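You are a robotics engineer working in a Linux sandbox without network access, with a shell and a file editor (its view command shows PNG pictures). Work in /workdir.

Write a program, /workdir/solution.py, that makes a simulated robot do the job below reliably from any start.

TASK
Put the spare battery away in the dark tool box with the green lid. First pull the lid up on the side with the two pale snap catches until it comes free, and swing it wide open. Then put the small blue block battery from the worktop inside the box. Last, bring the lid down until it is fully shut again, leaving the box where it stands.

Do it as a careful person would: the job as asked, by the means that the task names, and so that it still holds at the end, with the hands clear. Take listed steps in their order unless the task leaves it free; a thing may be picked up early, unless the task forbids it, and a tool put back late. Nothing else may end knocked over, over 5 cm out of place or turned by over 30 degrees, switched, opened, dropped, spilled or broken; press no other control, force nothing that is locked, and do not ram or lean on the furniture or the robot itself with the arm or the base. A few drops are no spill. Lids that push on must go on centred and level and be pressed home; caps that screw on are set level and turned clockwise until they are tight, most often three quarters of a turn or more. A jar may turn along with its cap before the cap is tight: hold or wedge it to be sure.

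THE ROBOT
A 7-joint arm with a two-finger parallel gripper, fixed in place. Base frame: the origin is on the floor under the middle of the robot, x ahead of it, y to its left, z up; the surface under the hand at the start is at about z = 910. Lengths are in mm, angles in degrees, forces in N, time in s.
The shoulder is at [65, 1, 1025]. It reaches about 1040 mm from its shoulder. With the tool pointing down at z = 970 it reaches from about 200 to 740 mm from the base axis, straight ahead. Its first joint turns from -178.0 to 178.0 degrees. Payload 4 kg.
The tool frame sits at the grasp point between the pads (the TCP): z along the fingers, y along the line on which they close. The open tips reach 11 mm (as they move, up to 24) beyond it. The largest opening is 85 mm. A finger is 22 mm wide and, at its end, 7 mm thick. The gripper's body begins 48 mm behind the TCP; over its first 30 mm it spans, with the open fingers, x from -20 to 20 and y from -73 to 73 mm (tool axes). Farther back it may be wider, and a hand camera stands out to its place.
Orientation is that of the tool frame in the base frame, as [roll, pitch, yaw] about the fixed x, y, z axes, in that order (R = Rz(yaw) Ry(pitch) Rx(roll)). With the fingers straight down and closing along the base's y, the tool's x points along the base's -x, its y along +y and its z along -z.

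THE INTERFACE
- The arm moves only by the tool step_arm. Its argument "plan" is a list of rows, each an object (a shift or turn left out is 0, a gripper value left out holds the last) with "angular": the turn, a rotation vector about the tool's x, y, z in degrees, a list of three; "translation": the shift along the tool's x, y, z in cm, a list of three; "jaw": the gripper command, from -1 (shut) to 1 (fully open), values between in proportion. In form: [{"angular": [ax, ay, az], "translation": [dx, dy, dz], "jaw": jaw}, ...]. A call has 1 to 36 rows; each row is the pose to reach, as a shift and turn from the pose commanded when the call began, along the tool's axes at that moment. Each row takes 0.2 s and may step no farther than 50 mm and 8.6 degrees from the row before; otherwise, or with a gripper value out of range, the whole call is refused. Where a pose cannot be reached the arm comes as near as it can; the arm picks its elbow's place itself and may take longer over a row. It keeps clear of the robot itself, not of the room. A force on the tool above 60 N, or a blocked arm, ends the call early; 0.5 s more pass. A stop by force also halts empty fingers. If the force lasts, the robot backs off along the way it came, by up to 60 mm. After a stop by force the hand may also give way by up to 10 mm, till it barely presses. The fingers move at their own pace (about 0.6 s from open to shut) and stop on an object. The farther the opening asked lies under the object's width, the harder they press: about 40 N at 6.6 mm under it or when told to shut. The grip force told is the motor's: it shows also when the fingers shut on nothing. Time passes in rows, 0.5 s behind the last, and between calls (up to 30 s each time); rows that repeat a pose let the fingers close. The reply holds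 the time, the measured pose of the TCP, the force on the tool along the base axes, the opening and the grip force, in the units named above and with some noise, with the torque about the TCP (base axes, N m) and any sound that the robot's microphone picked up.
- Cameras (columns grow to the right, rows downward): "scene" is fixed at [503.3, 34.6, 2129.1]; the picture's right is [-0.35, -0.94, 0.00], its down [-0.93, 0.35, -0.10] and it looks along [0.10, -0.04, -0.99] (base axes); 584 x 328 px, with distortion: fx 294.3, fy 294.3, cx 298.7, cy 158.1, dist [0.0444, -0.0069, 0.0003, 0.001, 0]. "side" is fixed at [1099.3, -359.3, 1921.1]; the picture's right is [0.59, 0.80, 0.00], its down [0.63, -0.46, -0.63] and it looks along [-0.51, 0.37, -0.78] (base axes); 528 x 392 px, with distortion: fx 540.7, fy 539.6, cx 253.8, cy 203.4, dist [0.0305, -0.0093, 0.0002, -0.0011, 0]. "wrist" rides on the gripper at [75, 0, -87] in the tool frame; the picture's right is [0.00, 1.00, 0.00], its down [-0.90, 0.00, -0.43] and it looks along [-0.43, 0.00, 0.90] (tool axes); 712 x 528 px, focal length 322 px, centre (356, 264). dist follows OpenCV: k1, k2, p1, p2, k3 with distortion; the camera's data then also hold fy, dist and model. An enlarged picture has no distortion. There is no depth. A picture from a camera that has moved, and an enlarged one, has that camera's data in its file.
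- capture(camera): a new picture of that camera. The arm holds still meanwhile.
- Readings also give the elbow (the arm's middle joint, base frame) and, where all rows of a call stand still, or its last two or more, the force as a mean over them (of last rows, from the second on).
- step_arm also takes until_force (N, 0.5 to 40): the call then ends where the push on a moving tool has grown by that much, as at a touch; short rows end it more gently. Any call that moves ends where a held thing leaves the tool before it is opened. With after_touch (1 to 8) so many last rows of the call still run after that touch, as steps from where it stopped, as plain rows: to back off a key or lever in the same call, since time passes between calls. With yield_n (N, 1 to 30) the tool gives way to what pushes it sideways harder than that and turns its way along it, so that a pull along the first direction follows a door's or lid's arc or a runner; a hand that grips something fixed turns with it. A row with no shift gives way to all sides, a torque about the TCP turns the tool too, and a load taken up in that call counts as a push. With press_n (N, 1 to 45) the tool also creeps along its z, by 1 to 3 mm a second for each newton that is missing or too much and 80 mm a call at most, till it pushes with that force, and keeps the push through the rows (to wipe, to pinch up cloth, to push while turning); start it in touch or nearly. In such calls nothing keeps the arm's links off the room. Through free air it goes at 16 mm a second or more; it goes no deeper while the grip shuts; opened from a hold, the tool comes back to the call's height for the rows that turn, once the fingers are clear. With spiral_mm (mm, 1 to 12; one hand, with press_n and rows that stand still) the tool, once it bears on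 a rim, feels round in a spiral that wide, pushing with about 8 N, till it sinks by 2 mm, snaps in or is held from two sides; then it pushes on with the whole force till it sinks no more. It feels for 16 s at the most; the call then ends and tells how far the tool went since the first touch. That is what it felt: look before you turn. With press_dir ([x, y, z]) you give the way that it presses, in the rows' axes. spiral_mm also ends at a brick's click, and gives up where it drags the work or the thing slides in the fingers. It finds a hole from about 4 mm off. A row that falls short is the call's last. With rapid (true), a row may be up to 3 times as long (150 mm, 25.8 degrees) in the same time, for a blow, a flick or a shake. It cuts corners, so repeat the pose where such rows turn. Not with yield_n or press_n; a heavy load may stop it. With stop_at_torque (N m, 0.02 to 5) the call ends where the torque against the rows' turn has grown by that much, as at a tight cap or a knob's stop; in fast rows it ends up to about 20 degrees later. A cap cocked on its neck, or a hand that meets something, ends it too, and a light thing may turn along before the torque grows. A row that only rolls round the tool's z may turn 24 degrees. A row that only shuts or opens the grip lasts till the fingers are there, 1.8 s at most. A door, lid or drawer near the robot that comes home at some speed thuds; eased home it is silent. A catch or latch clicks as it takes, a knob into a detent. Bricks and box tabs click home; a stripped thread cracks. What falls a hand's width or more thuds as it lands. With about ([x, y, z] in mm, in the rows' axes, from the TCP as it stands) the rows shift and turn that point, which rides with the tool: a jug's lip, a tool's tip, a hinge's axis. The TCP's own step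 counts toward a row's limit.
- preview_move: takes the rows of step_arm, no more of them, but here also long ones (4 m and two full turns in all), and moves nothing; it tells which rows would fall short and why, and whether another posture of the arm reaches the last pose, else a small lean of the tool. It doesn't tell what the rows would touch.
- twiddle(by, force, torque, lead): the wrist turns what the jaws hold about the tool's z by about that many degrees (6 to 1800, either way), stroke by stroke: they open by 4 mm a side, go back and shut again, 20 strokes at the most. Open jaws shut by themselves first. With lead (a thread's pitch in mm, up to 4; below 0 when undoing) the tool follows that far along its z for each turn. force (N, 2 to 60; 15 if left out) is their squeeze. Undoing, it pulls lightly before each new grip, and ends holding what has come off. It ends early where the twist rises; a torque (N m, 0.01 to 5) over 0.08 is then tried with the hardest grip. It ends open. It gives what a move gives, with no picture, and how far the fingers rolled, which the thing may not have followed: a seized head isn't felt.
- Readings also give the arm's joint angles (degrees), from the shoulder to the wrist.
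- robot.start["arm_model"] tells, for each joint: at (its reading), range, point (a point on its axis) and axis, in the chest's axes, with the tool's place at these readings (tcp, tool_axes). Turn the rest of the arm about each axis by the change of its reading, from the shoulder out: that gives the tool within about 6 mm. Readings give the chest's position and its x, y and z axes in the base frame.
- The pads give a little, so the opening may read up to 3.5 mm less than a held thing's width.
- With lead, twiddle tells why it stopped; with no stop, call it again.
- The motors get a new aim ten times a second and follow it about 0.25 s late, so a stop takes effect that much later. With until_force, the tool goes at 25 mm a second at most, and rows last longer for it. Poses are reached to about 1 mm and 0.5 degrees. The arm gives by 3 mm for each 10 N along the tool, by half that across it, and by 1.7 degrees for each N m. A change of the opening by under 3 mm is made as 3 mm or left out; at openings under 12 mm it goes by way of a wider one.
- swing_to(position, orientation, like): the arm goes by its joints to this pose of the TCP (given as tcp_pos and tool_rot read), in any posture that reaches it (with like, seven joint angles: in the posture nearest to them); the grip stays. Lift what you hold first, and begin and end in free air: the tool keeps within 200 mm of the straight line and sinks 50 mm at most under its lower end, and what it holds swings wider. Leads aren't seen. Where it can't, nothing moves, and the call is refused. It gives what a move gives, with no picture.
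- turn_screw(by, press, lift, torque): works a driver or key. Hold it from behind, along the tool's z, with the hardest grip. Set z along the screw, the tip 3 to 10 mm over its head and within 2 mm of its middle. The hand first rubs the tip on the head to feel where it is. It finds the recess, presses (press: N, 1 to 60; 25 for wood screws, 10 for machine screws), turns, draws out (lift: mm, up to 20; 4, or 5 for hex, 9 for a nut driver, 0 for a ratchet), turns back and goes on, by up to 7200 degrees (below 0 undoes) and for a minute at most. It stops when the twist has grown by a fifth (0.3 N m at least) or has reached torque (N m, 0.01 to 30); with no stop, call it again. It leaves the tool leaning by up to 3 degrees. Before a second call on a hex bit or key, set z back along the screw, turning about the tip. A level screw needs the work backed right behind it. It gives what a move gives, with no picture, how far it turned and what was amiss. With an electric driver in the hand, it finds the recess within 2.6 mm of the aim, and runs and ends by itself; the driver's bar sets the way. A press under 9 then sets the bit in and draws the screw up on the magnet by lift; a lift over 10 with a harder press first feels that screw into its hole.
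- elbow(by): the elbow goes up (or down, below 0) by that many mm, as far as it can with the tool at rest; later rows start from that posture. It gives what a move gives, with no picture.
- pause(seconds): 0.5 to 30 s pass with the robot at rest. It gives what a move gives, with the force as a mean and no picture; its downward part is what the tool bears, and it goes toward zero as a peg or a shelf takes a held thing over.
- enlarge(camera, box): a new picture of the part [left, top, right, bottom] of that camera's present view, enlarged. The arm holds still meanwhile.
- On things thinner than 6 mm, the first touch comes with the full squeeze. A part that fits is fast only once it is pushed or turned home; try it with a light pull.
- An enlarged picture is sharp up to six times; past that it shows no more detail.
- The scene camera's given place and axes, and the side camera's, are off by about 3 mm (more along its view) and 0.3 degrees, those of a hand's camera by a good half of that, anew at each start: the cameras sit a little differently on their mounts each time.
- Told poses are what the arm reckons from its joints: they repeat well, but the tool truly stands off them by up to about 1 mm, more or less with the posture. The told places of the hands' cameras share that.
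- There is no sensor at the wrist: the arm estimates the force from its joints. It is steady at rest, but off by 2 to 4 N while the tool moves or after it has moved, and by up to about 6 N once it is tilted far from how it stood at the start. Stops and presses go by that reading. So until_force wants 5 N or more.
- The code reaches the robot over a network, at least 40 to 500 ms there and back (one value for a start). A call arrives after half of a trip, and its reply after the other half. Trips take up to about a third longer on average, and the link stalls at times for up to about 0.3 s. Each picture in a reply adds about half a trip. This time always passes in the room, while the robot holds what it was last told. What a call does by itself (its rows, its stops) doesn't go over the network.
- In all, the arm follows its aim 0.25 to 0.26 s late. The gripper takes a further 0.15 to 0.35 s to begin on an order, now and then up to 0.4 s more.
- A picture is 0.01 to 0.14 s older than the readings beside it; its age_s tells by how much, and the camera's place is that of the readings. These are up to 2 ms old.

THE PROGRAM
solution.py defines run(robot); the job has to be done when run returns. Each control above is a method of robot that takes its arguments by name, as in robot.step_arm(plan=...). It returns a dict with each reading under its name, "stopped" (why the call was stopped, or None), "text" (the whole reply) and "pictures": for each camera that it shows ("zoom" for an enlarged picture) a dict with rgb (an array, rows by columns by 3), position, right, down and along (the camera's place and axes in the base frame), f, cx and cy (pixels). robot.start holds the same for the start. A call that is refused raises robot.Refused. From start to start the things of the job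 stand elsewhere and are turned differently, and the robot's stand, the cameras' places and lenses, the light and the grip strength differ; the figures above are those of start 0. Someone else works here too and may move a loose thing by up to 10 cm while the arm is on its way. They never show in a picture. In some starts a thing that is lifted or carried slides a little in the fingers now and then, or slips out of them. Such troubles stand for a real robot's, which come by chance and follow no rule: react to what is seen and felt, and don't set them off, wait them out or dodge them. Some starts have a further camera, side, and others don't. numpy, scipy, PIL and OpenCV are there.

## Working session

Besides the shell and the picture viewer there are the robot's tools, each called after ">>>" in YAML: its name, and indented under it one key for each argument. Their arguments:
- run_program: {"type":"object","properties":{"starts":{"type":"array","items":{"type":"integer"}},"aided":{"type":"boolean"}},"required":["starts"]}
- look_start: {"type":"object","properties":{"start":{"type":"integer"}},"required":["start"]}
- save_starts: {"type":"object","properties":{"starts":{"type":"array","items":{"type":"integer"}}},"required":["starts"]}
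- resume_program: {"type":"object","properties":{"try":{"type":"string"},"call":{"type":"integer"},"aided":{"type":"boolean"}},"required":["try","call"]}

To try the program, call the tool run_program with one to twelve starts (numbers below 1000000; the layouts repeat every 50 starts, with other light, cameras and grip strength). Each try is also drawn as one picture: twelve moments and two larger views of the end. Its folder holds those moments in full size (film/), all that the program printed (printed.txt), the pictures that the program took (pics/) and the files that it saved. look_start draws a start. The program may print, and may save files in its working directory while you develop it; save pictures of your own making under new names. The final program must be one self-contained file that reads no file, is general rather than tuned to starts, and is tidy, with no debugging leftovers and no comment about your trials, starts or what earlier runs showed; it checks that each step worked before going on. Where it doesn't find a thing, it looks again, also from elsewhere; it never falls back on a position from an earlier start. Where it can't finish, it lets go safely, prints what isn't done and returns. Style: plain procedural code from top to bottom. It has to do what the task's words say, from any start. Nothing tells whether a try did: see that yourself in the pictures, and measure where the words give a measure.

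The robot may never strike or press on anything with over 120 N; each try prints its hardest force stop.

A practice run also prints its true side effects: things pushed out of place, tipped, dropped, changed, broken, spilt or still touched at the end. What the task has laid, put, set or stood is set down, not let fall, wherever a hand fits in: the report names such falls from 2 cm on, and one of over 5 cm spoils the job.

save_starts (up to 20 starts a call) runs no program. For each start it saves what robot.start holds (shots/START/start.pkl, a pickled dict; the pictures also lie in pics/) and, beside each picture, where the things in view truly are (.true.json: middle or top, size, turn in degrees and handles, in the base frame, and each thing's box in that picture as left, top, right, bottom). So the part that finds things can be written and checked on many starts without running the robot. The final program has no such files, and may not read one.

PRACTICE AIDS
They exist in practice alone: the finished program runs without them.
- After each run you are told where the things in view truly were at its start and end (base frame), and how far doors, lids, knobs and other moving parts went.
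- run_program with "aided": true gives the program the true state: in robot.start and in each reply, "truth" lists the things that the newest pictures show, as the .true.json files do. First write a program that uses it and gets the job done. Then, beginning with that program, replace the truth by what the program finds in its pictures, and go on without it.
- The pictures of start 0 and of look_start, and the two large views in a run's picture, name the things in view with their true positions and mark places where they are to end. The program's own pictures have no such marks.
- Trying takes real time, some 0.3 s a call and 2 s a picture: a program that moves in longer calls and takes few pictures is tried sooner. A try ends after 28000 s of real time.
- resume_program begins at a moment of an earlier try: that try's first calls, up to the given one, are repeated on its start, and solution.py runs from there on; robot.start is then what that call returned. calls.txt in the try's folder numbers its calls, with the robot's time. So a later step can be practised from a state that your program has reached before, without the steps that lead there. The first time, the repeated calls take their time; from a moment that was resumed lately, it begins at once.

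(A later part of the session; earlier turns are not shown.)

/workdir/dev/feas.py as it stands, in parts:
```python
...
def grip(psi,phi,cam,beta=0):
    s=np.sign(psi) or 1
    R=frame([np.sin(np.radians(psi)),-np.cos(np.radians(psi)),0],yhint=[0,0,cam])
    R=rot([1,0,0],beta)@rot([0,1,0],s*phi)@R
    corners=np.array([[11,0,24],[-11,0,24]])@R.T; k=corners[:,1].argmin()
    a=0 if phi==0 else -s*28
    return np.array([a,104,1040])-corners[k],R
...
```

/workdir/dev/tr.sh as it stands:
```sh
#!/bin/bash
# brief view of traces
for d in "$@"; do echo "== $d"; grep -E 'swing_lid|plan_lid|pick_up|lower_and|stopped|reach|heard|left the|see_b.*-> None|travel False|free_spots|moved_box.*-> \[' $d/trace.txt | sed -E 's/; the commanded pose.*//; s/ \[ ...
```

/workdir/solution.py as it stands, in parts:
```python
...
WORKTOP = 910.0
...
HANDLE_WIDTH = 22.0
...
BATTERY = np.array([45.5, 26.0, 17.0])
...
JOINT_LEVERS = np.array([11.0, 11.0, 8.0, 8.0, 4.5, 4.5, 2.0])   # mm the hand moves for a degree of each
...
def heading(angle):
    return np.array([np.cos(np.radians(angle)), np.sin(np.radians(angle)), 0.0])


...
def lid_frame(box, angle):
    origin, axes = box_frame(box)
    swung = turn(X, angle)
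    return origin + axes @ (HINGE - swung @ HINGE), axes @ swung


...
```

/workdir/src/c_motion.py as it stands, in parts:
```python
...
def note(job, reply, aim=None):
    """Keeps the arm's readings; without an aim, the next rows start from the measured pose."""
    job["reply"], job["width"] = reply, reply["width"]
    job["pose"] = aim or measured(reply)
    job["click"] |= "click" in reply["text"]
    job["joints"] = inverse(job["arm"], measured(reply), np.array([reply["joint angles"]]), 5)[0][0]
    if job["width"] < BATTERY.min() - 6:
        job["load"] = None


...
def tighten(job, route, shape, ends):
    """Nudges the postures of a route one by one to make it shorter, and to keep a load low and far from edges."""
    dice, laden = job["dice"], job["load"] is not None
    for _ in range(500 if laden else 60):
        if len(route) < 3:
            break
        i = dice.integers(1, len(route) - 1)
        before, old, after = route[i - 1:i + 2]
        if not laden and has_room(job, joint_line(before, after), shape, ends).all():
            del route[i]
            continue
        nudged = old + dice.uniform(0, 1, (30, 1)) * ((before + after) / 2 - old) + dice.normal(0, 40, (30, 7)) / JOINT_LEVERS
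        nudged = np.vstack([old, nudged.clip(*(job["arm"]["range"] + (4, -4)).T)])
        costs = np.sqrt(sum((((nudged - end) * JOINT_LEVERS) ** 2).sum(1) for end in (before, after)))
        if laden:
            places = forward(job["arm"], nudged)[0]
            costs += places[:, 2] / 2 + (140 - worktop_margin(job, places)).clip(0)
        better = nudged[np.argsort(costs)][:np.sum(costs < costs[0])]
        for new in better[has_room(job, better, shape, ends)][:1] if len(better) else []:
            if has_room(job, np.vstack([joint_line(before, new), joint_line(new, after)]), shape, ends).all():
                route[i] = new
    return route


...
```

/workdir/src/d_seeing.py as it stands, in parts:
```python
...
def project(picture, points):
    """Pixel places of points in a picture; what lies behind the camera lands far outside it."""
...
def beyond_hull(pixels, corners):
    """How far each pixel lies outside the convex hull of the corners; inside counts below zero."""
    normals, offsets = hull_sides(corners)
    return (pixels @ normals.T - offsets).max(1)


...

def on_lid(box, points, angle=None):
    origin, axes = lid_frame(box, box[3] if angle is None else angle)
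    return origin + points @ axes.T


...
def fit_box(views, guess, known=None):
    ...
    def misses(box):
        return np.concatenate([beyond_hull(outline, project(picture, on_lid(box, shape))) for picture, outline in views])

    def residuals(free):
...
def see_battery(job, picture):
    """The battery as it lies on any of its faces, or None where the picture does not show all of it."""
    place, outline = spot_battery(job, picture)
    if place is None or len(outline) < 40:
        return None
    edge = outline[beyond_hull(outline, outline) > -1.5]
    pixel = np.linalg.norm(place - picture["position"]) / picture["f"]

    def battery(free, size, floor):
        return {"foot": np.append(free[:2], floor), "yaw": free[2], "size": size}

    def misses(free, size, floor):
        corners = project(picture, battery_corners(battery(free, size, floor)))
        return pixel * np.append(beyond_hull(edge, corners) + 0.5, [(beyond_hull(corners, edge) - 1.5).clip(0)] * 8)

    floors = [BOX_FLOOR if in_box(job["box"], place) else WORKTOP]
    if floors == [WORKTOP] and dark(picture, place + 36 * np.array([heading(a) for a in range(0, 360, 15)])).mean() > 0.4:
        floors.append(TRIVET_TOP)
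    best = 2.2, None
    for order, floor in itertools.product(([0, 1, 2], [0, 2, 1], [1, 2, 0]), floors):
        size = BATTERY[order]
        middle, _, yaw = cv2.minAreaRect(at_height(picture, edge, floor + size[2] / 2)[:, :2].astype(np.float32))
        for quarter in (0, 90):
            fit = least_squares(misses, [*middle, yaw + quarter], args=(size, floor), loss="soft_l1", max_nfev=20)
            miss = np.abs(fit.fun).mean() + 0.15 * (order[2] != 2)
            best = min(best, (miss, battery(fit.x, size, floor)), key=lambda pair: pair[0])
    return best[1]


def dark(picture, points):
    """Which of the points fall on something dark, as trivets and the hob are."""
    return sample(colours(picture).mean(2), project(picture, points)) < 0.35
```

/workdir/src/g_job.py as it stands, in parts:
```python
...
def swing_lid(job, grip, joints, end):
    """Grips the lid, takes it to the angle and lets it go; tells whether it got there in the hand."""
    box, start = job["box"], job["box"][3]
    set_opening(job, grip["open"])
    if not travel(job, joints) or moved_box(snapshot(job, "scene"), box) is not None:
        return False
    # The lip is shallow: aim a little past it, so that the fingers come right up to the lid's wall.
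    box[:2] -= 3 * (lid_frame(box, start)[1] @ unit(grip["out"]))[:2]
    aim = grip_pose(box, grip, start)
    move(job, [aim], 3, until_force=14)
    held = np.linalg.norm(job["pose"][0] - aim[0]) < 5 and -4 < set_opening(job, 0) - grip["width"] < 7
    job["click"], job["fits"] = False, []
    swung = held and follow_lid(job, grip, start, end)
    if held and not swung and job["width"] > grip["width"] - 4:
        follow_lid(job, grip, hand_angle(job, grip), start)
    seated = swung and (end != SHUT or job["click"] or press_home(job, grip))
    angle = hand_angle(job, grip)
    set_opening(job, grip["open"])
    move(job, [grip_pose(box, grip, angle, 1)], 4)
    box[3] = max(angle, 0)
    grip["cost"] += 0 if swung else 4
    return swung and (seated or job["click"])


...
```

>>> run_program:
  starts: [20,70,52,65,79]
  aided: true

```text
start 20: the program ran to its end; ended at 282 s after 153 calls; force stops 0; side effects: none; picture: runs/026_start20/film.png
truly, at the start (base frame, mm): tool box lid middle [683.0, -123.0, 1077.0], turned to -0.0 degrees (shut 0.0, open 105.0); new battery middle [408.0, 166.0, 918.0], turned -18.0 degrees; tool box middle [682.0, -122.0, 971.0], turned 31.0 degrees
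truly, at the end (base frame, mm): tool box lid middle [682.0, -116.0, 1077.0], turned to -0.0 degrees (shut 0.0, open 105.0); new battery middle [643.0, -135.0, 922.0], turned -150.0 degrees; tool box middle [681.0, -115.0, 971.0], turned 30.0 degrees
truly, parts that move: tool box lid turns from 0 (shut) to 105 (open) degrees: -0 at the start, -0 to 105 on the way, -0 at the end; front side wall socket switch turns from 0 (shut) to 16 (open) degrees: 16 at the start, 16 to 16 on the way, 16 at the end; back side wall socket switch turns from 0 (shut) to 16 (open) degrees: 16 at the start, 16 to 16 on the way, 16 at the end; cutlery drawer slides from 0 (shut) to 430 (open) mm: 0 at the start, 0 to 0 on the way, 0 at the end
Done: the battery is in the tool box and the lid is shut.

start 70: the program ran to its end; ended at 296 s after 156 calls; force stops 0; side effects: none; picture: runs/026_start70/film.png
truly, at the start (base frame, mm): tool box lid middle [683.0, -123.0, 1077.0], turned to -0.0 degrees (shut 0.0, open 105.0); new battery middle [408.0, 166.0, 918.0], turned -18.0 degrees; tool box middle [682.0, -122.0, 971.0], turned 31.0 degrees
truly, at the end (base frame, mm): tool box lid middle [686.0, -124.0, 1077.0], turned to -0.0 degrees (shut 0.0, open 105.0); new battery middle [652.0, -148.0, 922.0], turned -149.0 degrees; tool box middle [685.0, -123.0, 971.0], turned 31.0 degrees
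truly, parts that move: tool box lid turns from 0 (shut) to 105 (open) degrees: -0 at the start, -0 to 105 on the way, -0 at the end; microwave door turns from 0 (shut) to 95 (open) degrees: 0 at the start, 0 to 0 on the way, 0 at the end; microwave time dial turns from 0 (shut) to 300 (open) degrees: 0 at the start, 0 to 0 on the way, 0 at the end; microwave start button slides from 0 (shut) to 2 (open) mm: -0 at the start, -0 to -0 on the way, -0 at the end; back side wall socket switch turns from 0 (shut) to 16 (open) degrees: 16 at the start, 16 to 16 on the way, 16 at the end; front side wall socket switch turns from 0 (shut) to 16 (open) degrees: 16 at the start, 16 to 16 on the way, 16 at the end
Done: the battery is in the tool box and the lid is shut.

start 52: the program ran to its end; ended at 300 s after 179 calls; force stops 0; side effects: none; picture: runs/026_start52/film.png
truly, at the start (base frame, mm): tool box lid middle [680.0, -107.0, 1077.0], turned to -0.0 degrees (shut 0.0, open 105.0); new battery middle [571.0, 108.0, 918.0], turned 63.0 degrees; tool box middle [680.0, -106.0, 971.0], turned 5.0 degrees; utensil drawer middle [565.0, -246.0, 800.0], slid to 0.0 (shut 0.0, open 430.0)
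truly, at the end (base frame, mm): tool box lid middle [684.0, -105.0, 1077.0], turned to -0.0 degrees (shut 0.0, open 105.0); new battery middle [680.0, -103.0, 922.0], turned -175.0 degrees; tool box middle [684.0, -104.0, 971.0], turned 4.0 degrees
truly, parts that move: tool box lid turns from 0 (shut) to 105 (open) degrees: -0 at the start, -0 to 105 on the way, -0 at the end; utensil drawer slides from 0 (shut) to 430 (open) mm: 0 at the start, 0 to 0 on the way, 0 at the end; microwave door turns from 0 (shut) to 95 (open) degrees: 0 at the start, 0 to 0 on the way, 0 at the end; microwave stop button slides from 0 (shut) to 2 (open) mm: -0 at the start, -0 to -0 on the way, -0 at the end; front side wall socket switch turns from 0 (shut) to 16 (open) degrees: 16 at the start, 16 to 16 on the way, 16 at the end; back side wall socket switch turns from 0 (shut) to 16 (open) degrees: 16 at the start, 16 to 16 on the way, 16 at the end
Done: the battery is in the tool box and the lid is shut.

start 65: the program ran to its end; ended at 262 s after 154 calls; force stops 0; side effects: none; picture: runs/026_start65/film.png
truly, at the start (base frame, mm): tool box lid middle [862.0, -152.0, 1077.0], turned to -0.0 degrees (shut 0.0, open 105.0); new battery middle [579.0, 165.0, 918.0], turned 138.0 degrees; tool box middle [862.0, -151.0, 971.0], turned -1.0 degrees
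truly, at the end (base frame, mm): tool box lid middle [866.0, -149.0, 1077.0], turned to -0.0 degrees (shut 0.0, open 105.0); new battery middle [828.0, -145.0, 922.0], turned 179.0 degrees; tool box middle [866.0, -148.0, 971.0], turned -1.0 degrees
truly, parts that move: tool box lid turns from 0 (shut) to 105 (open) degrees: -0 at the start, -0 to 105 on the way, -0 at the end; microwave door turns from 0 (shut) to 95 (open) degrees: 0 at the start, 0 to 0 on the way, 0 at the end; microwave time dial turns from 0 (shut) to 300 (open) degrees: 0 at the start, 0 to 0 on the way, 0 at the end; microwave stop button slides from 0 (shut) to 2 (open) mm: -0 at the start, -0 to -0 on the way, -0 at the end; microwave start button slides from 0 (shut) to 2 (open) mm: -0 at the start, -0 to -0 on the way, -0 at the end; pepper mill head turns from 0 (shut) to 360 (open) degrees: -0 at the start, -0 to -0 on the way, -0 at the end
Done: the battery is in the tool box and the lid is shut.

start 79: the program ran to its end; ended at 283 s after 147 calls; force stops 0; side effects: none; picture: runs/026_start79/film.png
truly, at the start (base frame, mm): tool box lid middle [599.0, -174.0, 1077.0], turned to -0.0 degrees (shut 0.0, open 105.0); new battery middle [475.0, 215.0, 918.0], turned 151.0 degrees; tool box middle [599.0, -173.0, 971.0], turned 23.0 degrees; roasting trivet middle [745.0, 200.0, 922.0], turned -90.0 degrees
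truly, at the end (base frame, mm): tool box lid middle [601.0, -169.0, 1077.0], turned to -0.0 degrees (shut 0.0, open 105.0); new battery middle [596.0, -168.0, 922.0], turned 23.0 degrees; tool box middle [600.0, -168.0, 971.0], turned 23.0 degrees
truly, parts that move: tool box lid turns from 0 (shut) to 105 (open) degrees: -0 at the start, -0 to 105 on the way, -0 at the end; front side wall socket switch turns from 0 (shut) to 16 (open) degrees: 16 at the start, 16 to 16 on the way, 16 at the end; cutlery drawer slides from 0 (shut) to 430 (open) mm: 0 at the start, 0 to 0 on the way, 0 at the end
Done: the battery is in the tool box and the lid is shut.
```

```bash
cd /workdir && bash dev/tr.sh runs/026_*; for d in runs/026_*; do echo $d; grep -E '^ +\. t' $d/trace.txt | awk '{for(i=1;i<=NF;i++) if($i=="w" && $(i+1)<20) printf "%s ",$(i+1)}'; echo; done
```

```text
== runs/026_start20
 plan (-72, 35, 1, -35) 103) 
 swing_lid -> True box [ 678.2 -117.8 210.8 103. ] TRUE lid 105 box [681, -117] 30
pick_up -> True [[513, 164, 962], -18, 0]
 . t 205.2 [642.9, -139.1, 943.2] w 26.1 F [0.1, 2, -1.8] touch r15
lower_and_release -> True [[643, -137, 922], -149, 0]
 plan (-72, 35, 1, -35) -0.7) 
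 . t 250.9 [705.9, -245.4, 1049.8] w 13.5 F [-4, 0.9, 2.6] heard: click
 swing_lid -> True box [ 682. -116.7 210. 0. ] TRUE lid -0 box [681, -115] 30
== runs/026_start52
 plan (-72, 35, 1, -35) 103) 
 swing_lid -> True box [ 679.5 -102.5 184.8 103. ] TRUE lid 105 box [681, -105] 5
pick_up -> False [[571, 108, 918], 63, 0]
pick_up -> True [[579, 128, 996], 64, 0]
 . t 221.4 [677.9, -103.7, 942.8] w 26 F [-0.7, 0.9, 1.3] touch r15
lower_and_release -> True [[677, -104, 922], -175, 0]
 plan (-72, 35, 1, -35) -0.7) 
 . t 272.9 [651.6, -229.9, 1049.7] w 14 F [-3.8, 2.4, 4] heard: click
 swing_lid -> True box [ 682.7 -104.3 184.7 0. ] TRUE lid -0 box [684, -104] 4
== runs/026_start65
 plan (-72, 35, 1, -35) 103) 
 swing_lid -> True box [ 861.2 -144.9 179.1 103. ] TRUE lid 105 box [864, -149] -1
pick_up -> True [[580, 166, 962], 139, 0]
lower_and_release -> True [[825, -145, 922], 179, 0]
 plan (-72, 35, 1, -35) -0.7) 
 . t 237.2 [819.5, -269.7, 1049.3] w 12.4 F [-5.2, -2.9, 3.6] heard: click
 swing_lid -> True box [ 863.3 -145.3 178.8 0. ] TRUE lid -0 box [866, -148] -1
== runs/026_start70
 plan (-72, 35, 1, -35) 103) 
 swing_lid -> True box [ 682.3 -119. 211. 103. ] TRUE lid 105 box [683, -120] 31
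pick_up -> True [[513, 166, 962], -17, 0]
lower_and_release -> True [[649, -144, 922], -149, 0]
 plan (-72, 35, 1, -35) -0.7) 
 . t 255.8 [712.3, -250, 1049.6] w 13.6 F [0.6, -5.1, 1.6] heard: click
 swing_lid -> True box [ 685.5 -123.3 210.5 0. ] TRUE lid -0 box [685, -123] 31
== runs/026_start79
 plan (-72, 42, 1, -35) 103) 
 swing_lid -> True box [ 595.5 -169.4 202.9 103. ] TRUE lid 105 box [599, -169] 23
 travel False 11 calls [ 349.7 -213.4 1356.7] [ 83. -52. 38. 54. 33. 112. 93.]
pick_up -> True [[504, 196, 962], 151, 0]
 . t 197.5 [590.2, -171.7, 945.7] w 26 F [-1.6, -1.2, 0.8] touch r15
lower_and_release -> True [[595, -170, 922], 23, 0]
 plan (-72, 42, 1, -35) -0.7) 
 . t 247.6 [607.2, -297.9, 1052.8] w 12 F [-4.3, -1.9, 7.1] heard: click
 swing_lid -> True box [ 595.3 -169.9 202.7 0. ] TRUE lid -0 box [600, -168] 23
runs/026_start20
13.9 13.9 12.5 11.9 15.2 14.9 13.9 13.5 
runs/026_start52
14.4 14.0 13.2 13.2 15.6 15.2 14.4 14.0 
runs/026_start65
13.9 13.6 12.4 12.1 13.6 13.6 12.4 12.4 
runs/026_start70
15.2 15.2 14.4 14.0 16.4 16.4 14.0 13.6 
runs/026_start79
15.2 14.8 14.0 13.6 14.4 14.4 12.4 12.0 
```

```bash
cd /workdir && grep -n -B12 -A12 'travel False' runs/026_start79/trace.txt | cut -c1-200; grep -l 'travel False' runs/02*/trace.txt; sed -n 1,200p runs/026_start79/calls.txt | cut -c1-170 | sed -n 50,85p
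```

```text
26- plan_lid ( 103.0) -> ((-72, 42, 1, -35.0) [106.8 -79.9  65.2  52.8  52.1  89.9 130. ] 103.0) [1.7s] 
27-  travel True 9 calls [ 616.3 -314.6 1050.3] [107. -80.  65.  53.  52.  90. 130.]
28-  picture 7 scene
29-  moved_box (<pic> [ 596.7 -172.2  202.9    0. ]) -> None [0.0s] 
30-     . t 90.6 [608.4, -299.1, 1051.7] w 15.2 F [-1.2, -1.9, 2.8]  
31-     . t 92.8 [607.3, -297.0, 1067.9] w 14.8 F [-2.0, -3.1, -2.3]  
32-     . t 100.1 [499.5, -41.7, 1257.7] w 14.0 F [-7.2, -0.5, 1.6]  
33-     . t 102.8 [492.1, -24.2, 1252.8] w 13.6 F [-5.9, -0.5, 2.7]  
34-  hand_angle ( (-72, 42, 1, -35.0)) -> 103.0 [0.0s] 
35- swing_lid  -> True [1.8s] box [ 595.5 -169.4  202.9  103. ] TRUE lid 105.0 box [599.0, -169.0, 971.0] 23.0 bat [[475.0, 215.0, 918.0], 151.0, 0]
36-  picture 8 scene
37-  moved_box (<pic> [ 595.5 -169.4  202.9  103. ]) -> None [0.0s] 
38:  travel False 11 calls [ 349.7 -213.4 1356.7] [ 83. -52.  38.  54.  33. 112.  93.]
39-  travel True 1 calls [ 327.8 -192.6 1375.4] [ 65. -40.  53.  56.  12. 105. 104.]
40-  picture 9 wrist
41-  see_box (<pic> [ 595.5 -169.4  202.9  103. ]) -> [ 595.  -169.2  202.7  105. ] [0.1s] 
42- check_box  -> True [1.7s] box [ 595.  -169.2  202.7  105. ] TRUE lid 105.0 box [599.0, -169.0, 971.0] 23.0 bat [[475.0, 215.0, 918.0], 151.0, 0]
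43-work_lid  -> True [5.2s] box [ 595.  -169.2  202.7  105. ] TRUE lid 105.0 box [599.0, -169.0, 971.0] 23.0 bat [[475.0, 215.0, 918.0], 151.0, 0]
44- picture 10 scene
45- travel True 4 calls [ 525.7  173.  1065.7] [ 27.  29.  21.  66. -16.  91. 137.]
46- picture 11 wrist
47- see_battery ( <pic>) -> {foot=[473.2 213.8 910. ] yaw=151.3 size=[45.5 26.  17. ]} [0.1s] 
48-find_battery  -> ({foot=[473.2 213.8 910. ] yaw=151.3 size=[45.5 26.  17. ]} <pic>) [0.3s] box [ 595.  -169.2  202.7  105. ] TRUE lid 105.0 box [599.0, -169.0, 971.0] 23.0 bat [[475.0, 215.0, 918.0
49-plan_picking ( {foot=[473.2 213.8 910. ] yaw=151.3 size=[45.5 26.  17. ]} <pic> <14>) -> (56.4 {height=17.0 width=26.0 open=44.0 pitch=15 bearing=151.3} [ 25.6  32.3  14.3  70.3 -17.4  89.8 140.4])
50- travel True 1 calls [ 496.1  201.3 1015.9] [ 26.  32.  14.  70. -17.  90. 140.]
runs/021_start7/trace.txt
runs/023_start11/trace.txt
runs/023_start17/trace.txt
runs/023_start25/trace.txt
runs/024_start3/trace.txt
runs/024_start5/trace.txt
runs/026_start79/trace.txt
50 105.6 s step_arm
51 107.6 s step_arm
52 108.1 s capture
53 109.7 s pause
54 110.1 s capture
55 113.9 s swing_to
56 115.9 s swing_to
57 118.4 s swing_to
58 120.2 s swing_to
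59 121.7 s swing_to
60 123.1 s swing_to
61 124.4 s swing_to
62 125.6 s swing_to
63 126.7 s swing_to
64 127.8 s swing_to
65 129.1 s swing_to
66 130.6 s swing_to
67 132.1 s pause
68 132.6 s capture
69 133.3 s capture
70 133.9 s capture
71 135.5 s pause
72 136.0 s capture
73 138.2 s swing_to
74 140.0 s swing_to
75 141.9 s swing_to
76 143.8 s swing_to
77 145.4 s pause
78 145.9 s capture
79 146.6 s capture
80 149.5 s step_arm
81 150.9 s swing_to
82 152.4 s pause
83 152.8 s capture
84 155.1 s step_arm
85 158.4 s step_arm
```

```bash
cd /workdir && for f in $(grep -l 'travel False' runs/02[1-5]*/trace.txt); do echo $f; grep -B1 'travel False' $f | cut -c1-150; done
python3 - <<'EOF'
def sub(f,a,b):
    s=open(f).read(); assert s.count(a)==1,(f,a,s.count(a)); open(f,'w').write(s.replace(a,b))
sub('/workdir/src/c_motion.py','''        nudged = old + dice.uniform(0, 1, (30, 1)) * ((before + after) / 2 - old) + dice.normal(0, 40, (30, 7)) / JOINT_LEVERS
''','''        nudged = old + dice.uniform(0, 1, (30, 1)) * ((before + after) / 2 - old)
        nudged += dice.normal(0, 40, (30, 7)) / JOINT_LEVERS
''')
sub('/workdir/src/d_seeing.py','''        return np.concatenate([beyond_hull(outline, project(picture, on_lid(box, shape))) for picture, outline in views])
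''','''        lid = on_lid(box, shape)
        return np.concatenate([beyond_hull(outline, project(picture, lid)) for picture, outline in views])
''')
sub('/workdir/src/d_seeing.py','''    if floors == [WORKTOP] and dark(picture, place + 36 * np.array([heading(a) for a in range(0, 360, 15)])).mean() > 0.4:
''','''    ring = place + 36 * np.array([heading(angle) for angle in range(0, 360, 15)])
    if floors == [WORKTOP] and dark(picture, ring).mean() > 0.4:
''')
sub('/workdir/src/d_seeing.py','''def on_lid(box, points, angle=None):
    origin, axes = lid_frame(box, box[3] if angle is None else angle)
''','''def on_lid(box, points):
    origin, axes = lid_frame(box, box[3])
''')
EOF
cat > dev/final.sh <<'EOF'
#!/bin/bash
cd /workdir
python3 - <<'PY'
import glob
open('solution.py','w').write('\n\n\n'.join(open(f).read().strip('\n') for f in sorted(glob.glob('src/*.py')))+'\n')
PY
EOF
bash dev/final.sh; python3 - <<'EOF'
import ast,collections,re
s=open('/workdir/solution.py').read(); t=ast.parse(s)
used=collections.Counter(n.id for n in ast.walk(t) if isinstance(n,ast.Name) and isinstance(n.ctx,ast.Load))
for n in t.body:
    names=[n.name] if isinstance(n,ast.FunctionDef) else [x.id for g in n.targets for x in ast.walk(g) if isinstance(x,ast.Name)] if isinstance(n,ast.Assign) else [a.asname or a.name for a in n.names] if isinstance(n,(ast.Import,ast.ImportFrom)) else []
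    for k in names:
        if not used[k]: print('unused',k)
    if isinstance(n,ast.FunctionDef):
        st={x.id for x in ast.walk(n) if isinstance(x,ast.Name) and isinstance(x.ctx,ast.Store)}|{a.arg for a in n.args.args}
        ld={x.id for x in ast.walk(n) if isinstance(x,ast.Name) and isinstance(x.ctx,ast.Load)}
        if st-ld-{'_'}: print('unused local',n.name,st-ld)
print(max(map(len,s.split('\n'))),s.count('\n'),re.findall(r'on_lid\([^\n]*',s))
print([l for l in s.split('\n') if re.search(r'truth|trial|debug|open\(|"name"|start \d',l)])
EOF
```

```text
runs/021_start7/trace.txt
   . t 172.0 [560.0, -244.0, 1057.9] w 0.0 F [-0.5, 0.6, -0.2] the held thing left the tool; the commanded pose is now the measured one stopped: the h
travel False 5 calls [ 560.  -244.  1057.9] [-23.  35.  -1.  56. -18.  65.  39.]
runs/023_start11/trace.txt
   . t 168.6 [537.6, 134.8, 989.9] w 0.0 F [-0.6, 0.3, 0.0] the held thing left the tool; the commanded pose is now the measured one stopped: the held
travel False 2 calls [537.6 134.8 989.9] [-10.  26.   1.  65.   1.  74.  -5.]
runs/023_start17/trace.txt
   . t 220.1 [543.9, 292.1, 990.6] w 0.0 F [0.0, -2.0, 0.2] the held thing left the tool; the commanded pose is now the measured one stopped: the held
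travel False 2 calls [543.9 292.1 990.6] [-20.  39.   1.  43. -12.  88.  50.]
runs/023_start25/trace.txt
   . t 228.2 [543.6, 181.0, 1006.3] w 10.5 F [-1.5, -0.1, 0.4] the held thing left the tool; the commanded pose is now the measured one stopped: the h
travel False 6 calls [ 543.6  181.  1006.3] [ -1.  23.  25.  77. -22.  54.  25.]
runs/024_start3/trace.txt
  moved_box (<pic> [585.1 -72.7 314.6 103. ]) -> None [0.0s] 
  travel False 8 calls [ 301.3   64.6 1364.2] [ 85.  56. 169.  71. -36. 111. -73.]
runs/024_start5/trace.txt
   . t 184.9 [534.4, 152.3, 984.8] w 0.0 F [-0.5, -0.2, 0.1] the held thing left the tool; the commanded pose is now the measured one stopped: the hel
travel False 1 calls [534.4 152.3 984.8] [ -5.  28.   2.  64.   5.  74. -22.]
unused run
119 1189 ['on_lid(box, points):', 'on_lid(box, shape)', 'on_lid(box, shape)).astype(np.float32)), True)', 'on_lid(box, RIM * Z) - picture["position"]) / picture["f"]', 'on_lid(box, lid_shape()))) > 20) <= 6:', 'on_lid(box, wall))', 'on_lid(box, np.array(list(itertools.product((-200, 200), (-FACE, FACE), (RIM, LID_TOP)))))']
['def lid_is_open(job):', '        if (reached == SHUT and job["box"][3] == 0) if shut else lid_is_open(job):', '        opened = job if lid_is_open(job) else dict(job, box=np.append(job["box"][:3], widest_angle(job)))', '        elif not lid_is_open(job):']
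```

>>> run_program:
  starts: [0]

```text
start 0: the program ran to its end; ended at 275 s after 149 calls; force stops 0; side effects: none; picture: runs/027_start0/film.png
truly, at the start (base frame, mm): tool box lid middle [784.0, -91.0, 1077.0], turned to -0.0 degrees (shut 0.0, open 105.0); new battery middle [487.0, 197.0, 918.0], turned 100.0 degrees; tool box middle [784.0, -90.0, 971.0], turned -13.0 degrees; roasting trivet middle [695.0, 200.0, 922.0], turned -90.0 degrees
truly, at the end (base frame, mm): tool box lid middle [779.0, -93.0, 1077.0], turned to -0.0 degrees (shut 0.0, open 105.0); new battery middle [699.0, -78.0, 927.0], turned 168.0 degrees; tool box middle [780.0, -92.0, 971.0], turned -12.0 degrees
truly, parts that move: tool box lid turns from 0 (shut) to 105 (open) degrees: -0 at the start, -0 to 105 on the way, -0 at the end; front side wall socket switch turns from 0 (shut) to 16 (open) degrees: 16 at the start, 16 to 16 on the way, 16 at the end; back side wall socket switch turns from 0 (shut) to 16 (open) degrees: 16 at the start, 16 to 16 on the way, 16 at the end; microwave door turns from 0 (shut) to 95 (open) degrees: 0 at the start, 0 to 0 on the way, 0 at the end; microwave time dial turns from 0 (shut) to 300 (open) degrees: 0 at the start, 0 to 0 on the way, 0 at the end; pepper mill head turns from 0 (shut) to 360 (open) degrees: -0 at the start, -0 to -0 on the way, -0 at the end
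Done: the battery is in the tool box and the lid is shut.
```

```bash
cd /workdir && md5sum solution.py && wc -l solution.py && tail -22 solution.py && ls runs | tail -3
```

```text
d1813780cd28f12d72fd3ab23187159f  solution.py
1189 solution.py
    place, axes = job["pose"]
    move(job, [(place + 60 * Z, turn(Y, -8) @ axes), (place + 170 * Z, turn(Y, -35) @ axes)], 30)
    if not survey(job):
        return "the tool box was not found"
    if not find_catches(job):
        return "the side with the catches was not found"
    undone = stow_battery(job)
    if undone:
        return undone
    return None if work_lid(job, shut=True) else "the battery is in the box, but the lid is not shut"


def run(robot):
    job = {"robot": robot, "arm": read_arm(robot.start), "dice": np.random.default_rng(0), "grips": lid_grips(),
           "roll": None, "box": None, "fits": [], "battery": None, "load": None, "click": False, "balance": BALANCE}
    note(job, robot.start)
    try:
        undone = do_job(job)
    except robot.Refused as refusal:
        undone = f"the robot refused a move ({refusal})"
    let_go(job)
    print(f"Not done: {undone}." if undone else "Done: the battery is in the tool box and the lid is shut.")
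026_start70
026_start79
027_start0
```

View /workdir/runs/027_start0/film.png

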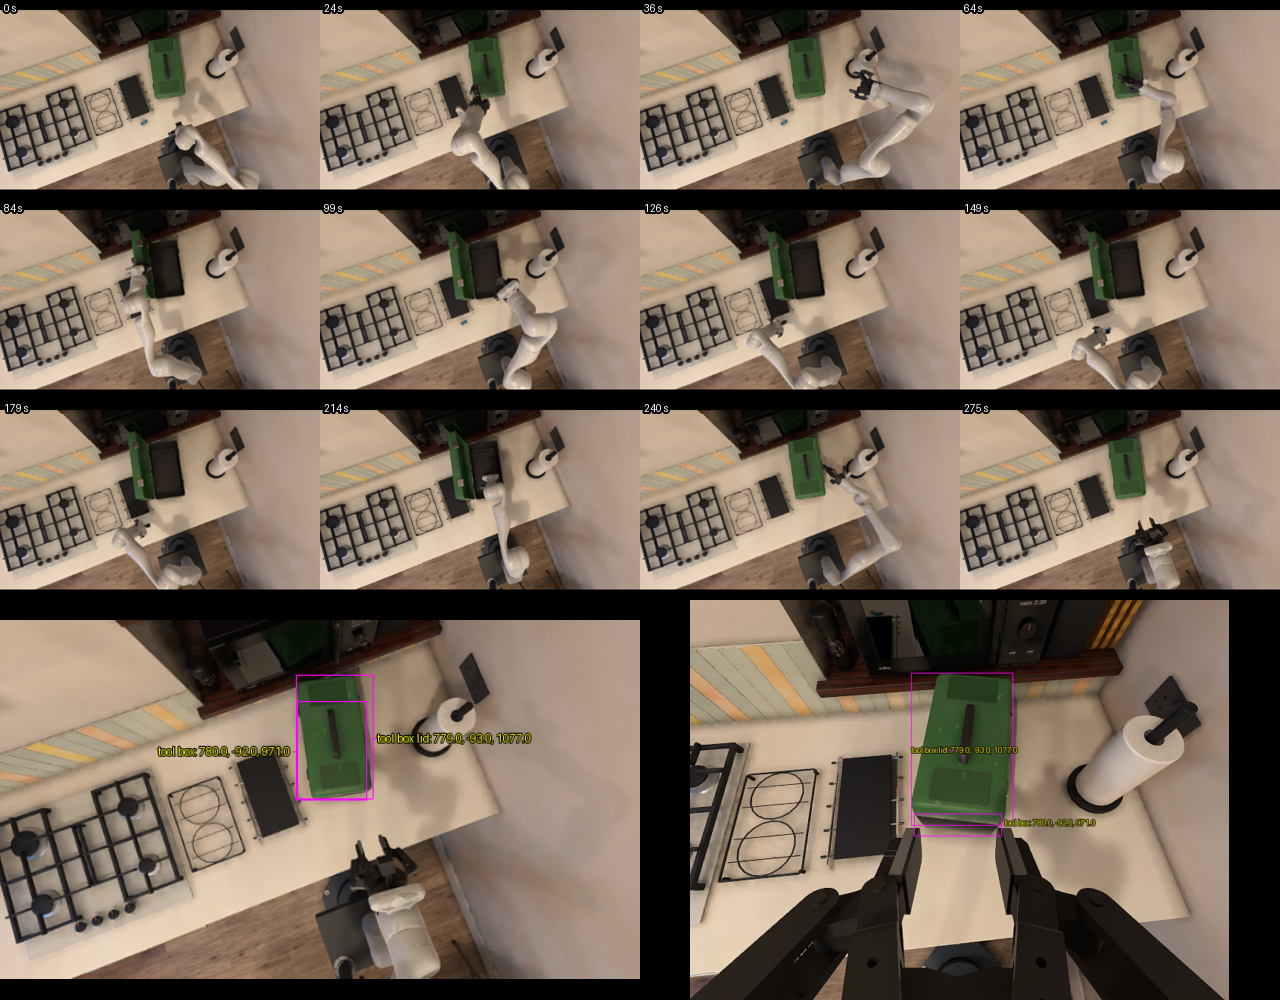

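```bash
cd /workdir && python3 - <<'EOF'
def sub(f,a,b):
    s=open(f).read(); assert s.count(a)==1,(f,a,s.count(a)); open(f,'w').write(s.replace(a,b))
sub('src/c_motion.py','''    if job["width"] < BATTERY.min() - 6:
        job["load"] = None
''','''    if job["load"] is not None and job["width"] < BATTERY.min() - 6:
        print("The battery slipped out of the fingers.")
        job["load"] = None
''')
sub('src/g_job.py','''    grip["cost"] += 0 if swung else 4
''','''    if not swung:
        print("The lid did not follow the hand all the way.")
        grip["cost"] += 4
    elif grip["width"] == HANDLE_WIDTH:
        print("The lip could not be used, so the lid was moved by its carrying handle.")
''')
EOF
bash dev/final.sh; python3 -c "import solution"; rm -rf __pycache__; md5sum solution.py
```

```text
f2c4beb6a3957d41c95e63c0f0596c6a  solution.py
```

>>> run_program:
  starts: [30,31,32,33,34,35,36,37,38,39]

```text
start 30: the program ran to its end; ended at 266 s after 151 calls; force stops 0; side effects: none; picture: runs/028_start30/film.png
truly, at the start (base frame, mm): tool box lid middle [785.0, -31.0, 1077.0], turned to -0.0 degrees (shut 0.0, open 105.0); new battery middle [506.0, 373.0, 918.0], turned -46.0 degrees; tool box middle [785.0, -30.0, 971.0], turned -3.0 degrees
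truly, at the end (base frame, mm): tool box lid middle [784.0, -31.0, 1077.0], turned to -0.0 degrees (shut 0.0, open 105.0); new battery middle [707.0, -24.0, 922.0], turned -4.0 degrees; tool box middle [784.0, -30.0, 971.0], turned -3.0 degrees
truly, parts that move: tool box lid turns from 0 (shut) to 105 (open) degrees: -0 at the start, -0 to 105 on the way, -0 at the end; pepper mill head turns from 0 (shut) to 360 (open) degrees: -0 at the start, -0 to -0 on the way, -0 at the end; microwave door turns from 0 (shut) to 95 (open) degrees: 0 at the start, 0 to 0 on the way, 0 at the end; microwave time dial turns from 0 (shut) to 300 (open) degrees: 0 at the start, 0 to 0 on the way, 0 at the end; microwave stop button slides from 0 (shut) to 2 (open) mm: -0 at the start, -0 to -0 on the way, -0 at the end; microwave start button slides from 0 (shut) to 2 (open) mm: -0 at the start, -0 to -0 on the way, -0 at the end; back side wall socket switch turns from 0 (shut) to 16 (open) degrees: 16 at the start, 16 to 16 on the way, 16 at the end; front side wall socket switch turns from 0 (shut) to 16 (open) degrees: 16 at the start, 16 to 16 on the way, 16 at the end
Done: the battery is in the tool box and the lid is shut.

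start 31: the program ran to its end; ended at 244 s after 134 calls; force stops 0; side effects: none; picture: runs/028_start31/film.png
truly, at the start (base frame, mm): tool box lid middle [676.0, -150.0, 1077.0], turned to -0.0 degrees (shut 0.0, open 105.0); new battery middle [461.0, 240.0, 918.0], turned 170.0 degrees; tool box middle [676.0, -151.0, 971.0], turned -159.0 degrees
truly, at the end (base frame, mm): tool box lid middle [678.0, -154.0, 1077.0], turned to -0.0 degrees (shut 0.0, open 105.0); new battery middle [639.0, -168.0, 922.0], turned -160.0 degrees; tool box middle [678.0, -155.0, 971.0], turned -160.0 degrees
truly, parts that move: tool box lid turns from 0 (shut) to 105 (open) degrees: -0 at the start, -0 to 105 on the way, -0 at the end; microwave door turns from 0 (shut) to 95 (open) degrees: 0 at the start, 0 to 0 on the way, 0 at the end; front side wall socket switch turns from 0 (shut) to 16 (open) degrees: 16 at the start, 16 to 16 on the way, 16 at the end; back side wall socket switch turns from 0 (shut) to 16 (open) degrees: 16 at the start, 16 to 16 on the way, 16 at the end; microwave time dial turns from 0 (shut) to 300 (open) degrees: 0 at the start, 0 to 0 on the way, 0 at the end; microwave start button slides from 0 (shut) to 2 (open) mm: -0 at the start, -0 to -0 on the way, -0 at the end; microwave stop button slides from 0 (shut) to 2 (open) mm: -0 at the start, -0 to -0 on the way, -0 at the end
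Done: the battery is in the tool box and the lid is shut.

start 32: the program ran to its end; ended at 289 s after 163 calls; force stops 0; side effects: none; picture: runs/028_start32/film.png
truly, at the start (base frame, mm): tool box lid middle [573.0, -78.0, 1077.0], turned to -0.0 degrees (shut 0.0, open 105.0); new battery middle [436.0, 258.0, 918.0], turned -61.0 degrees; tool box middle [574.0, -78.0, 971.0], turned -78.0 degrees
truly, at the end (base frame, mm): tool box lid middle [574.0, -78.0, 1077.0], turned to -0.0 degrees (shut 0.0, open 105.0); new battery middle [559.0, -4.0, 922.0], turned -78.0 degrees; tool box middle [575.0, -78.0, 971.0], turned -78.0 degrees
truly, parts that move: tool box lid turns from 0 (shut) to 105 (open) degrees: -0 at the start, -0 to 105 on the way, -0 at the end; cutlery drawer slides from 0 (shut) to 430 (open) mm: 0 at the start, 0 to 0 on the way, 0 at the end; utensil drawer slides from 0 (shut) to 430 (open) mm: 0 at the start, 0 to 0 on the way, 0 at the end; microwave door turns from 0 (shut) to 95 (open) degrees: 0 at the start, 0 to 0 on the way, 0 at the end; microwave time dial turns from 0 (shut) to 300 (open) degrees: 0 at the start, 0 to 0 on the way, 0 at the end; microwave stop button slides from 0 (shut) to 2 (open) mm: -0 at the start, -0 to -0 on the way, -0 at the end; plate drawer slides from 0 (shut) to 430 (open) mm: 0 at the start, 0 to 0 on the way, 0 at the end
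Done: the battery is in the tool box and the lid is shut.

start 33: the program ran to its end; ended at 255 s after 140 calls; force stops 0; side effects: none; picture: runs/028_start33/film.png
truly, at the start (base frame, mm): tool box lid middle [690.0, -271.0, 1077.0], turned to -0.0 degrees (shut 0.0, open 105.0); new battery middle [385.0, -138.0, 918.0], turned -66.0 degrees; tool box middle [690.0, -272.0, 971.0], turned 170.0 degrees; roasting trivet middle [695.0, 150.0, 922.0], turned -90.0 degrees; cutlery drawer middle [565.0, 229.0, 800.0], slid to 0.0 (shut 0.0, open 430.0)
truly, at the end (base frame, mm): tool box lid middle [690.0, -271.0, 1077.0], turned to -0.0 degrees (shut 0.0, open 105.0); new battery middle [696.0, -271.0, 922.0], turned -10.0 degrees; tool box middle [690.0, -272.0, 971.0], turned 170.0 degrees
truly, parts that move: tool box lid turns from 0 (shut) to 105 (open) degrees: -0 at the start, -0 to 100 on the way, -0 at the end; cutlery drawer slides from 0 (shut) to 430 (open) mm: 0 at the start, 0 to 0 on the way, 0 at the end; microwave door turns from 0 (shut) to 95 (open) degrees: 0 at the start, 0 to 0 on the way, 0 at the end; microwave stop button slides from 0 (shut) to 2 (open) mm: -0 at the start, -0 to -0 on the way, -0 at the end; microwave time dial turns from 0 (shut) to 300 (open) degrees: 0 at the start, 0 to 0 on the way, 0 at the end; microwave start button slides from 0 (shut) to 2 (open) mm: -0 at the start, -0 to -0 on the way, -0 at the end; front side wall socket switch turns from 0 (shut) to 16 (open) degrees: 16 at the start, 16 to 16 on the way, 16 at the end; back side wall socket switch turns from 0 (shut) to 16 (open) degrees: 16 at the start, 16 to 16 on the way, 16 at the end
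The battery slipped out of the fingers.
Done: the battery is in the tool box and the lid is shut.

start 34: the program ran to its end; ended at 757 s after 357 calls; force stops 0; side effects: none; picture: runs/028_start34/film.png
truly, at the start (base frame, mm): tool box lid middle [724.0, -121.0, 1077.0], turned to -0.0 degrees (shut 0.0, open 105.0); new battery middle [484.0, 81.0, 918.0], turned -49.0 degrees; tool box middle [723.0, -121.0, 971.0], turned 89.0 degrees
truly, at the end (base frame, mm): tool box lid middle [724.0, -121.0, 1077.0], turned to -0.0 degrees (shut 0.0, open 105.0); new battery middle [553.0, 369.0, 918.0], turned -91.0 degrees; tool box middle [723.0, -121.0, 971.0], turned 89.0 degrees
truly, parts that move: tool box lid turns from 0 (shut) to 105 (open) degrees: -0 at the start, -0 to -0 on the way, -0 at the end; cutlery drawer slides from 0 (shut) to 430 (open) mm: 0 at the start, 0 to 0 on the way, 0 at the end; utensil drawer slides from 0 (shut) to 430 (open) mm: 0 at the start, 0 to 0 on the way, 0 at the end; plate drawer slides from 0 (shut) to 430 (open) mm: 0 at the start, 0 to 0 on the way, 0 at the end
Not done: the battery is not in the box.

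start 35: the program ran to its end; ended at 329 s after 157 calls; force stops 0; side effects: none; picture: runs/028_start35/film.png
truly, at the start (base frame, mm): tool box lid middle [774.0, -240.0, 1077.0], turned to -0.0 degrees (shut 0.0, open 105.0); new battery middle [632.0, -21.0, 918.0], turned 143.0 degrees; tool box middle [774.0, -241.0, 971.0], turned -159.0 degrees; roasting trivet middle [795.0, 150.0, 922.0], turned -90.0 degrees; cutlery drawer middle [665.0, 229.0, 800.0], slid to 0.0 (shut 0.0, open 430.0)
truly, at the end (base frame, mm): tool box lid middle [774.0, -240.0, 1077.0], turned to -0.0 degrees (shut 0.0, open 105.0); new battery middle [779.0, -234.0, 922.0], turned -159.0 degrees; tool box middle [774.0, -241.0, 971.0], turned -159.0 degrees
truly, parts that move: tool box lid turns from 0 (shut) to 105 (open) degrees: -0 at the start, -0 to 105 on the way, -0 at the end; cutlery drawer slides from 0 (shut) to 430 (open) mm: 0 at the start, 0 to 0 on the way, 0 at the end; microwave door turns from 0 (shut) to 95 (open) degrees: 0 at the start, 0 to 0 on the way, 0 at the end; microwave stop button slides from 0 (shut) to 2 (open) mm: -0 at the start, -0 to -0 on the way, -0 at the end; microwave time dial turns from 0 (shut) to 300 (open) degrees: 0 at the start, 0 to 0 on the way, 0 at the end; microwave start button slides from 0 (shut) to 2 (open) mm: -0 at the start, -0 to -0 on the way, -0 at the end; front side wall socket switch turns from 0 (shut) to 16 (open) degrees: 16 at the start, 16 to 16 on the way, 16 at the end; back side wall socket switch turns from 0 (shut) to 16 (open) degrees: 16 at the start, 16 to 16 on the way, 16 at the end
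Done: the battery is in the tool box and the lid is shut.

start 36: the program ran to its end; ended at 276 s after 148 calls; force stops 0; side effects: none; picture: runs/028_start36/film.png
truly, at the start (base frame, mm): tool box lid middle [607.0, -145.0, 1077.0], turned to -0.0 degrees (shut 0.0, open 105.0); new battery middle [463.0, 186.0, 918.0], turned -149.0 degrees; tool box middle [608.0, -144.0, 971.0], turned -42.0 degrees
truly, at the end (base frame, mm): tool box lid middle [610.0, -142.0, 1077.0], turned to -0.0 degrees (shut 0.0, open 105.0); new battery middle [613.0, -144.0, 922.0], turned -132.0 degrees; tool box middle [611.0, -142.0, 971.0], turned -42.0 degrees
truly, parts that move: tool box lid turns from 0 (shut) to 105 (open) degrees: -0 at the start, -0 to 105 on the way, -0 at the end; cutlery drawer slides from 0 (shut) to 430 (open) mm: 0 at the start, 0 to 0 on the way, 0 at the end; front side wall socket switch turns from 0 (shut) to 16 (open) degrees: 16 at the start, 16 to 16 on the way, 16 at the end
Done: the battery is in the tool box and the lid is shut.

start 37: the program ran to its end; ended at 268 s after 145 calls; force stops 0; side effects: none; picture: runs/028_start37/film.png
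truly, at the start (base frame, mm): tool box lid middle [829.0, -124.0, 1077.0], turned to -0.0 degrees (shut 0.0, open 105.0); new battery middle [524.0, 226.0, 918.0], turned -76.0 degrees; tool box middle [829.0, -125.0, 971.0], turned -166.0 degrees
truly, at the end (base frame, mm): tool box lid middle [827.0, -121.0, 1077.0], turned to -0.0 degrees (shut 0.0, open 105.0); new battery middle [828.0, -117.0, 922.0], turned -167.0 degrees; tool box middle [827.0, -122.0, 971.0], turned -167.0 degrees
truly, parts that move: tool box lid turns from 0 (shut) to 105 (open) degrees: -0 at the start, -0 to 105 on the way, -0 at the end; microwave door turns from 0 (shut) to 95 (open) degrees: 0 at the start, 0 to 0 on the way, 0 at the end; pepper mill head turns from 0 (shut) to 360 (open) degrees: -0 at the start, -0 to -0 on the way, -0 at the end; microwave time dial turns from 0 (shut) to 300 (open) degrees: 0 at the start, 0 to 0 on the way, 0 at the end; microwave start button slides from 0 (shut) to 2 (open) mm: -0 at the start, -0 to -0 on the way, -0 at the end; microwave stop button slides from 0 (shut) to 2 (open) mm: -0 at the start, -0 to -0 on the way, -0 at the end
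Done: the battery is in the tool box and the lid is shut.

start 38: the program ran to its end; ended at 280 s after 159 calls; force stops 0; side effects: none; picture: runs/028_start38/film.png
truly, at the start (base frame, mm): tool box lid middle [595.0, -211.0, 1077.0], turned to -0.0 degrees (shut 0.0, open 105.0); new battery middle [596.0, 50.0, 918.0], turned 125.0 degrees; tool box middle [595.0, -210.0, 971.0], turned 6.0 degrees; roasting trivet middle [745.0, 200.0, 922.0], turned -90.0 degrees
truly, at the end (base frame, mm): tool box lid middle [597.0, -208.0, 1077.0], turned to -0.0 degrees (shut 0.0, open 105.0); new battery middle [595.0, -217.0, 922.0], turned 141.0 degrees; tool box middle [597.0, -207.0, 971.0], turned 6.0 degrees
truly, parts that move: tool box lid turns from 0 (shut) to 105 (open) degrees: -0 at the start, -0 to 105 on the way, -0 at the end; front side wall socket switch turns from 0 (shut) to 16 (open) degrees: 16 at the start, 16 to 16 on the way, 16 at the end; back side wall socket switch turns from 0 (shut) to 16 (open) degrees: 16 at the start, 16 to 16 on the way, 16 at the end; microwave door turns from 0 (shut) to 95 (open) degrees: 0 at the start, 0 to 0 on the way, 0 at the end
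The battery slipped out of the fingers.
Done: the battery is in the tool box and the lid is shut.

start 39: the program ran to its end; ended at 211 s after 103 calls; force stops 0; side effects: none; picture: runs/028_start39/film.png
truly, at the start (base frame, mm): tool box lid middle [789.0, -191.0, 1077.0], turned to -0.0 degrees (shut 0.0, open 105.0); new battery middle [524.0, 58.0, 918.0], turned 101.0 degrees; tool box middle [789.0, -192.0, 971.0], turned 174.0 degrees; utensil drawer middle [615.0, -296.0, 800.0], slid to 0.0 (shut 0.0, open 430.0); roasting trivet middle [745.0, 200.0, 922.0], turned -90.0 degrees
truly, at the end (base frame, mm): tool box lid middle [789.0, -191.0, 1077.0], turned to -0.0 degrees (shut 0.0, open 105.0); new battery middle [792.0, -188.0, 922.0], turned -6.0 degrees; tool box middle [789.0, -192.0, 971.0], turned 174.0 degrees
truly, parts that move: tool box lid turns from 0 (shut) to 105 (open) degrees: -0 at the start, -0 to 105 on the way, -0 at the end; utensil drawer slides from 0 (shut) to 430 (open) mm: 0 at the start, 0 to 0 on the way, 0 at the end; cutlery drawer slides from 0 (shut) to 430 (open) mm: 0 at the start, 0 to 0 on the way, 0 at the end; microwave door turns from 0 (shut) to 95 (open) degrees: 0 at the start, 0 to 0 on the way, 0 at the end; microwave stop button slides from 0 (shut) to 2 (open) mm: -0 at the start, -0 to -0 on the way, -0 at the end; microwave time dial turns from 0 (shut) to 300 (open) degrees: 0 at the start, 0 to 0 on the way, 0 at the end; microwave start button slides from 0 (shut) to 2 (open) mm: -0 at the start, -0 to -0 on the way, -0 at the end; tea towel drawer slides from 0 (shut) to 430 (open) mm: 0 at the start, 0 to 0 on the way, 0 at the end
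Done: the battery is in the tool box and the lid is shut.
```

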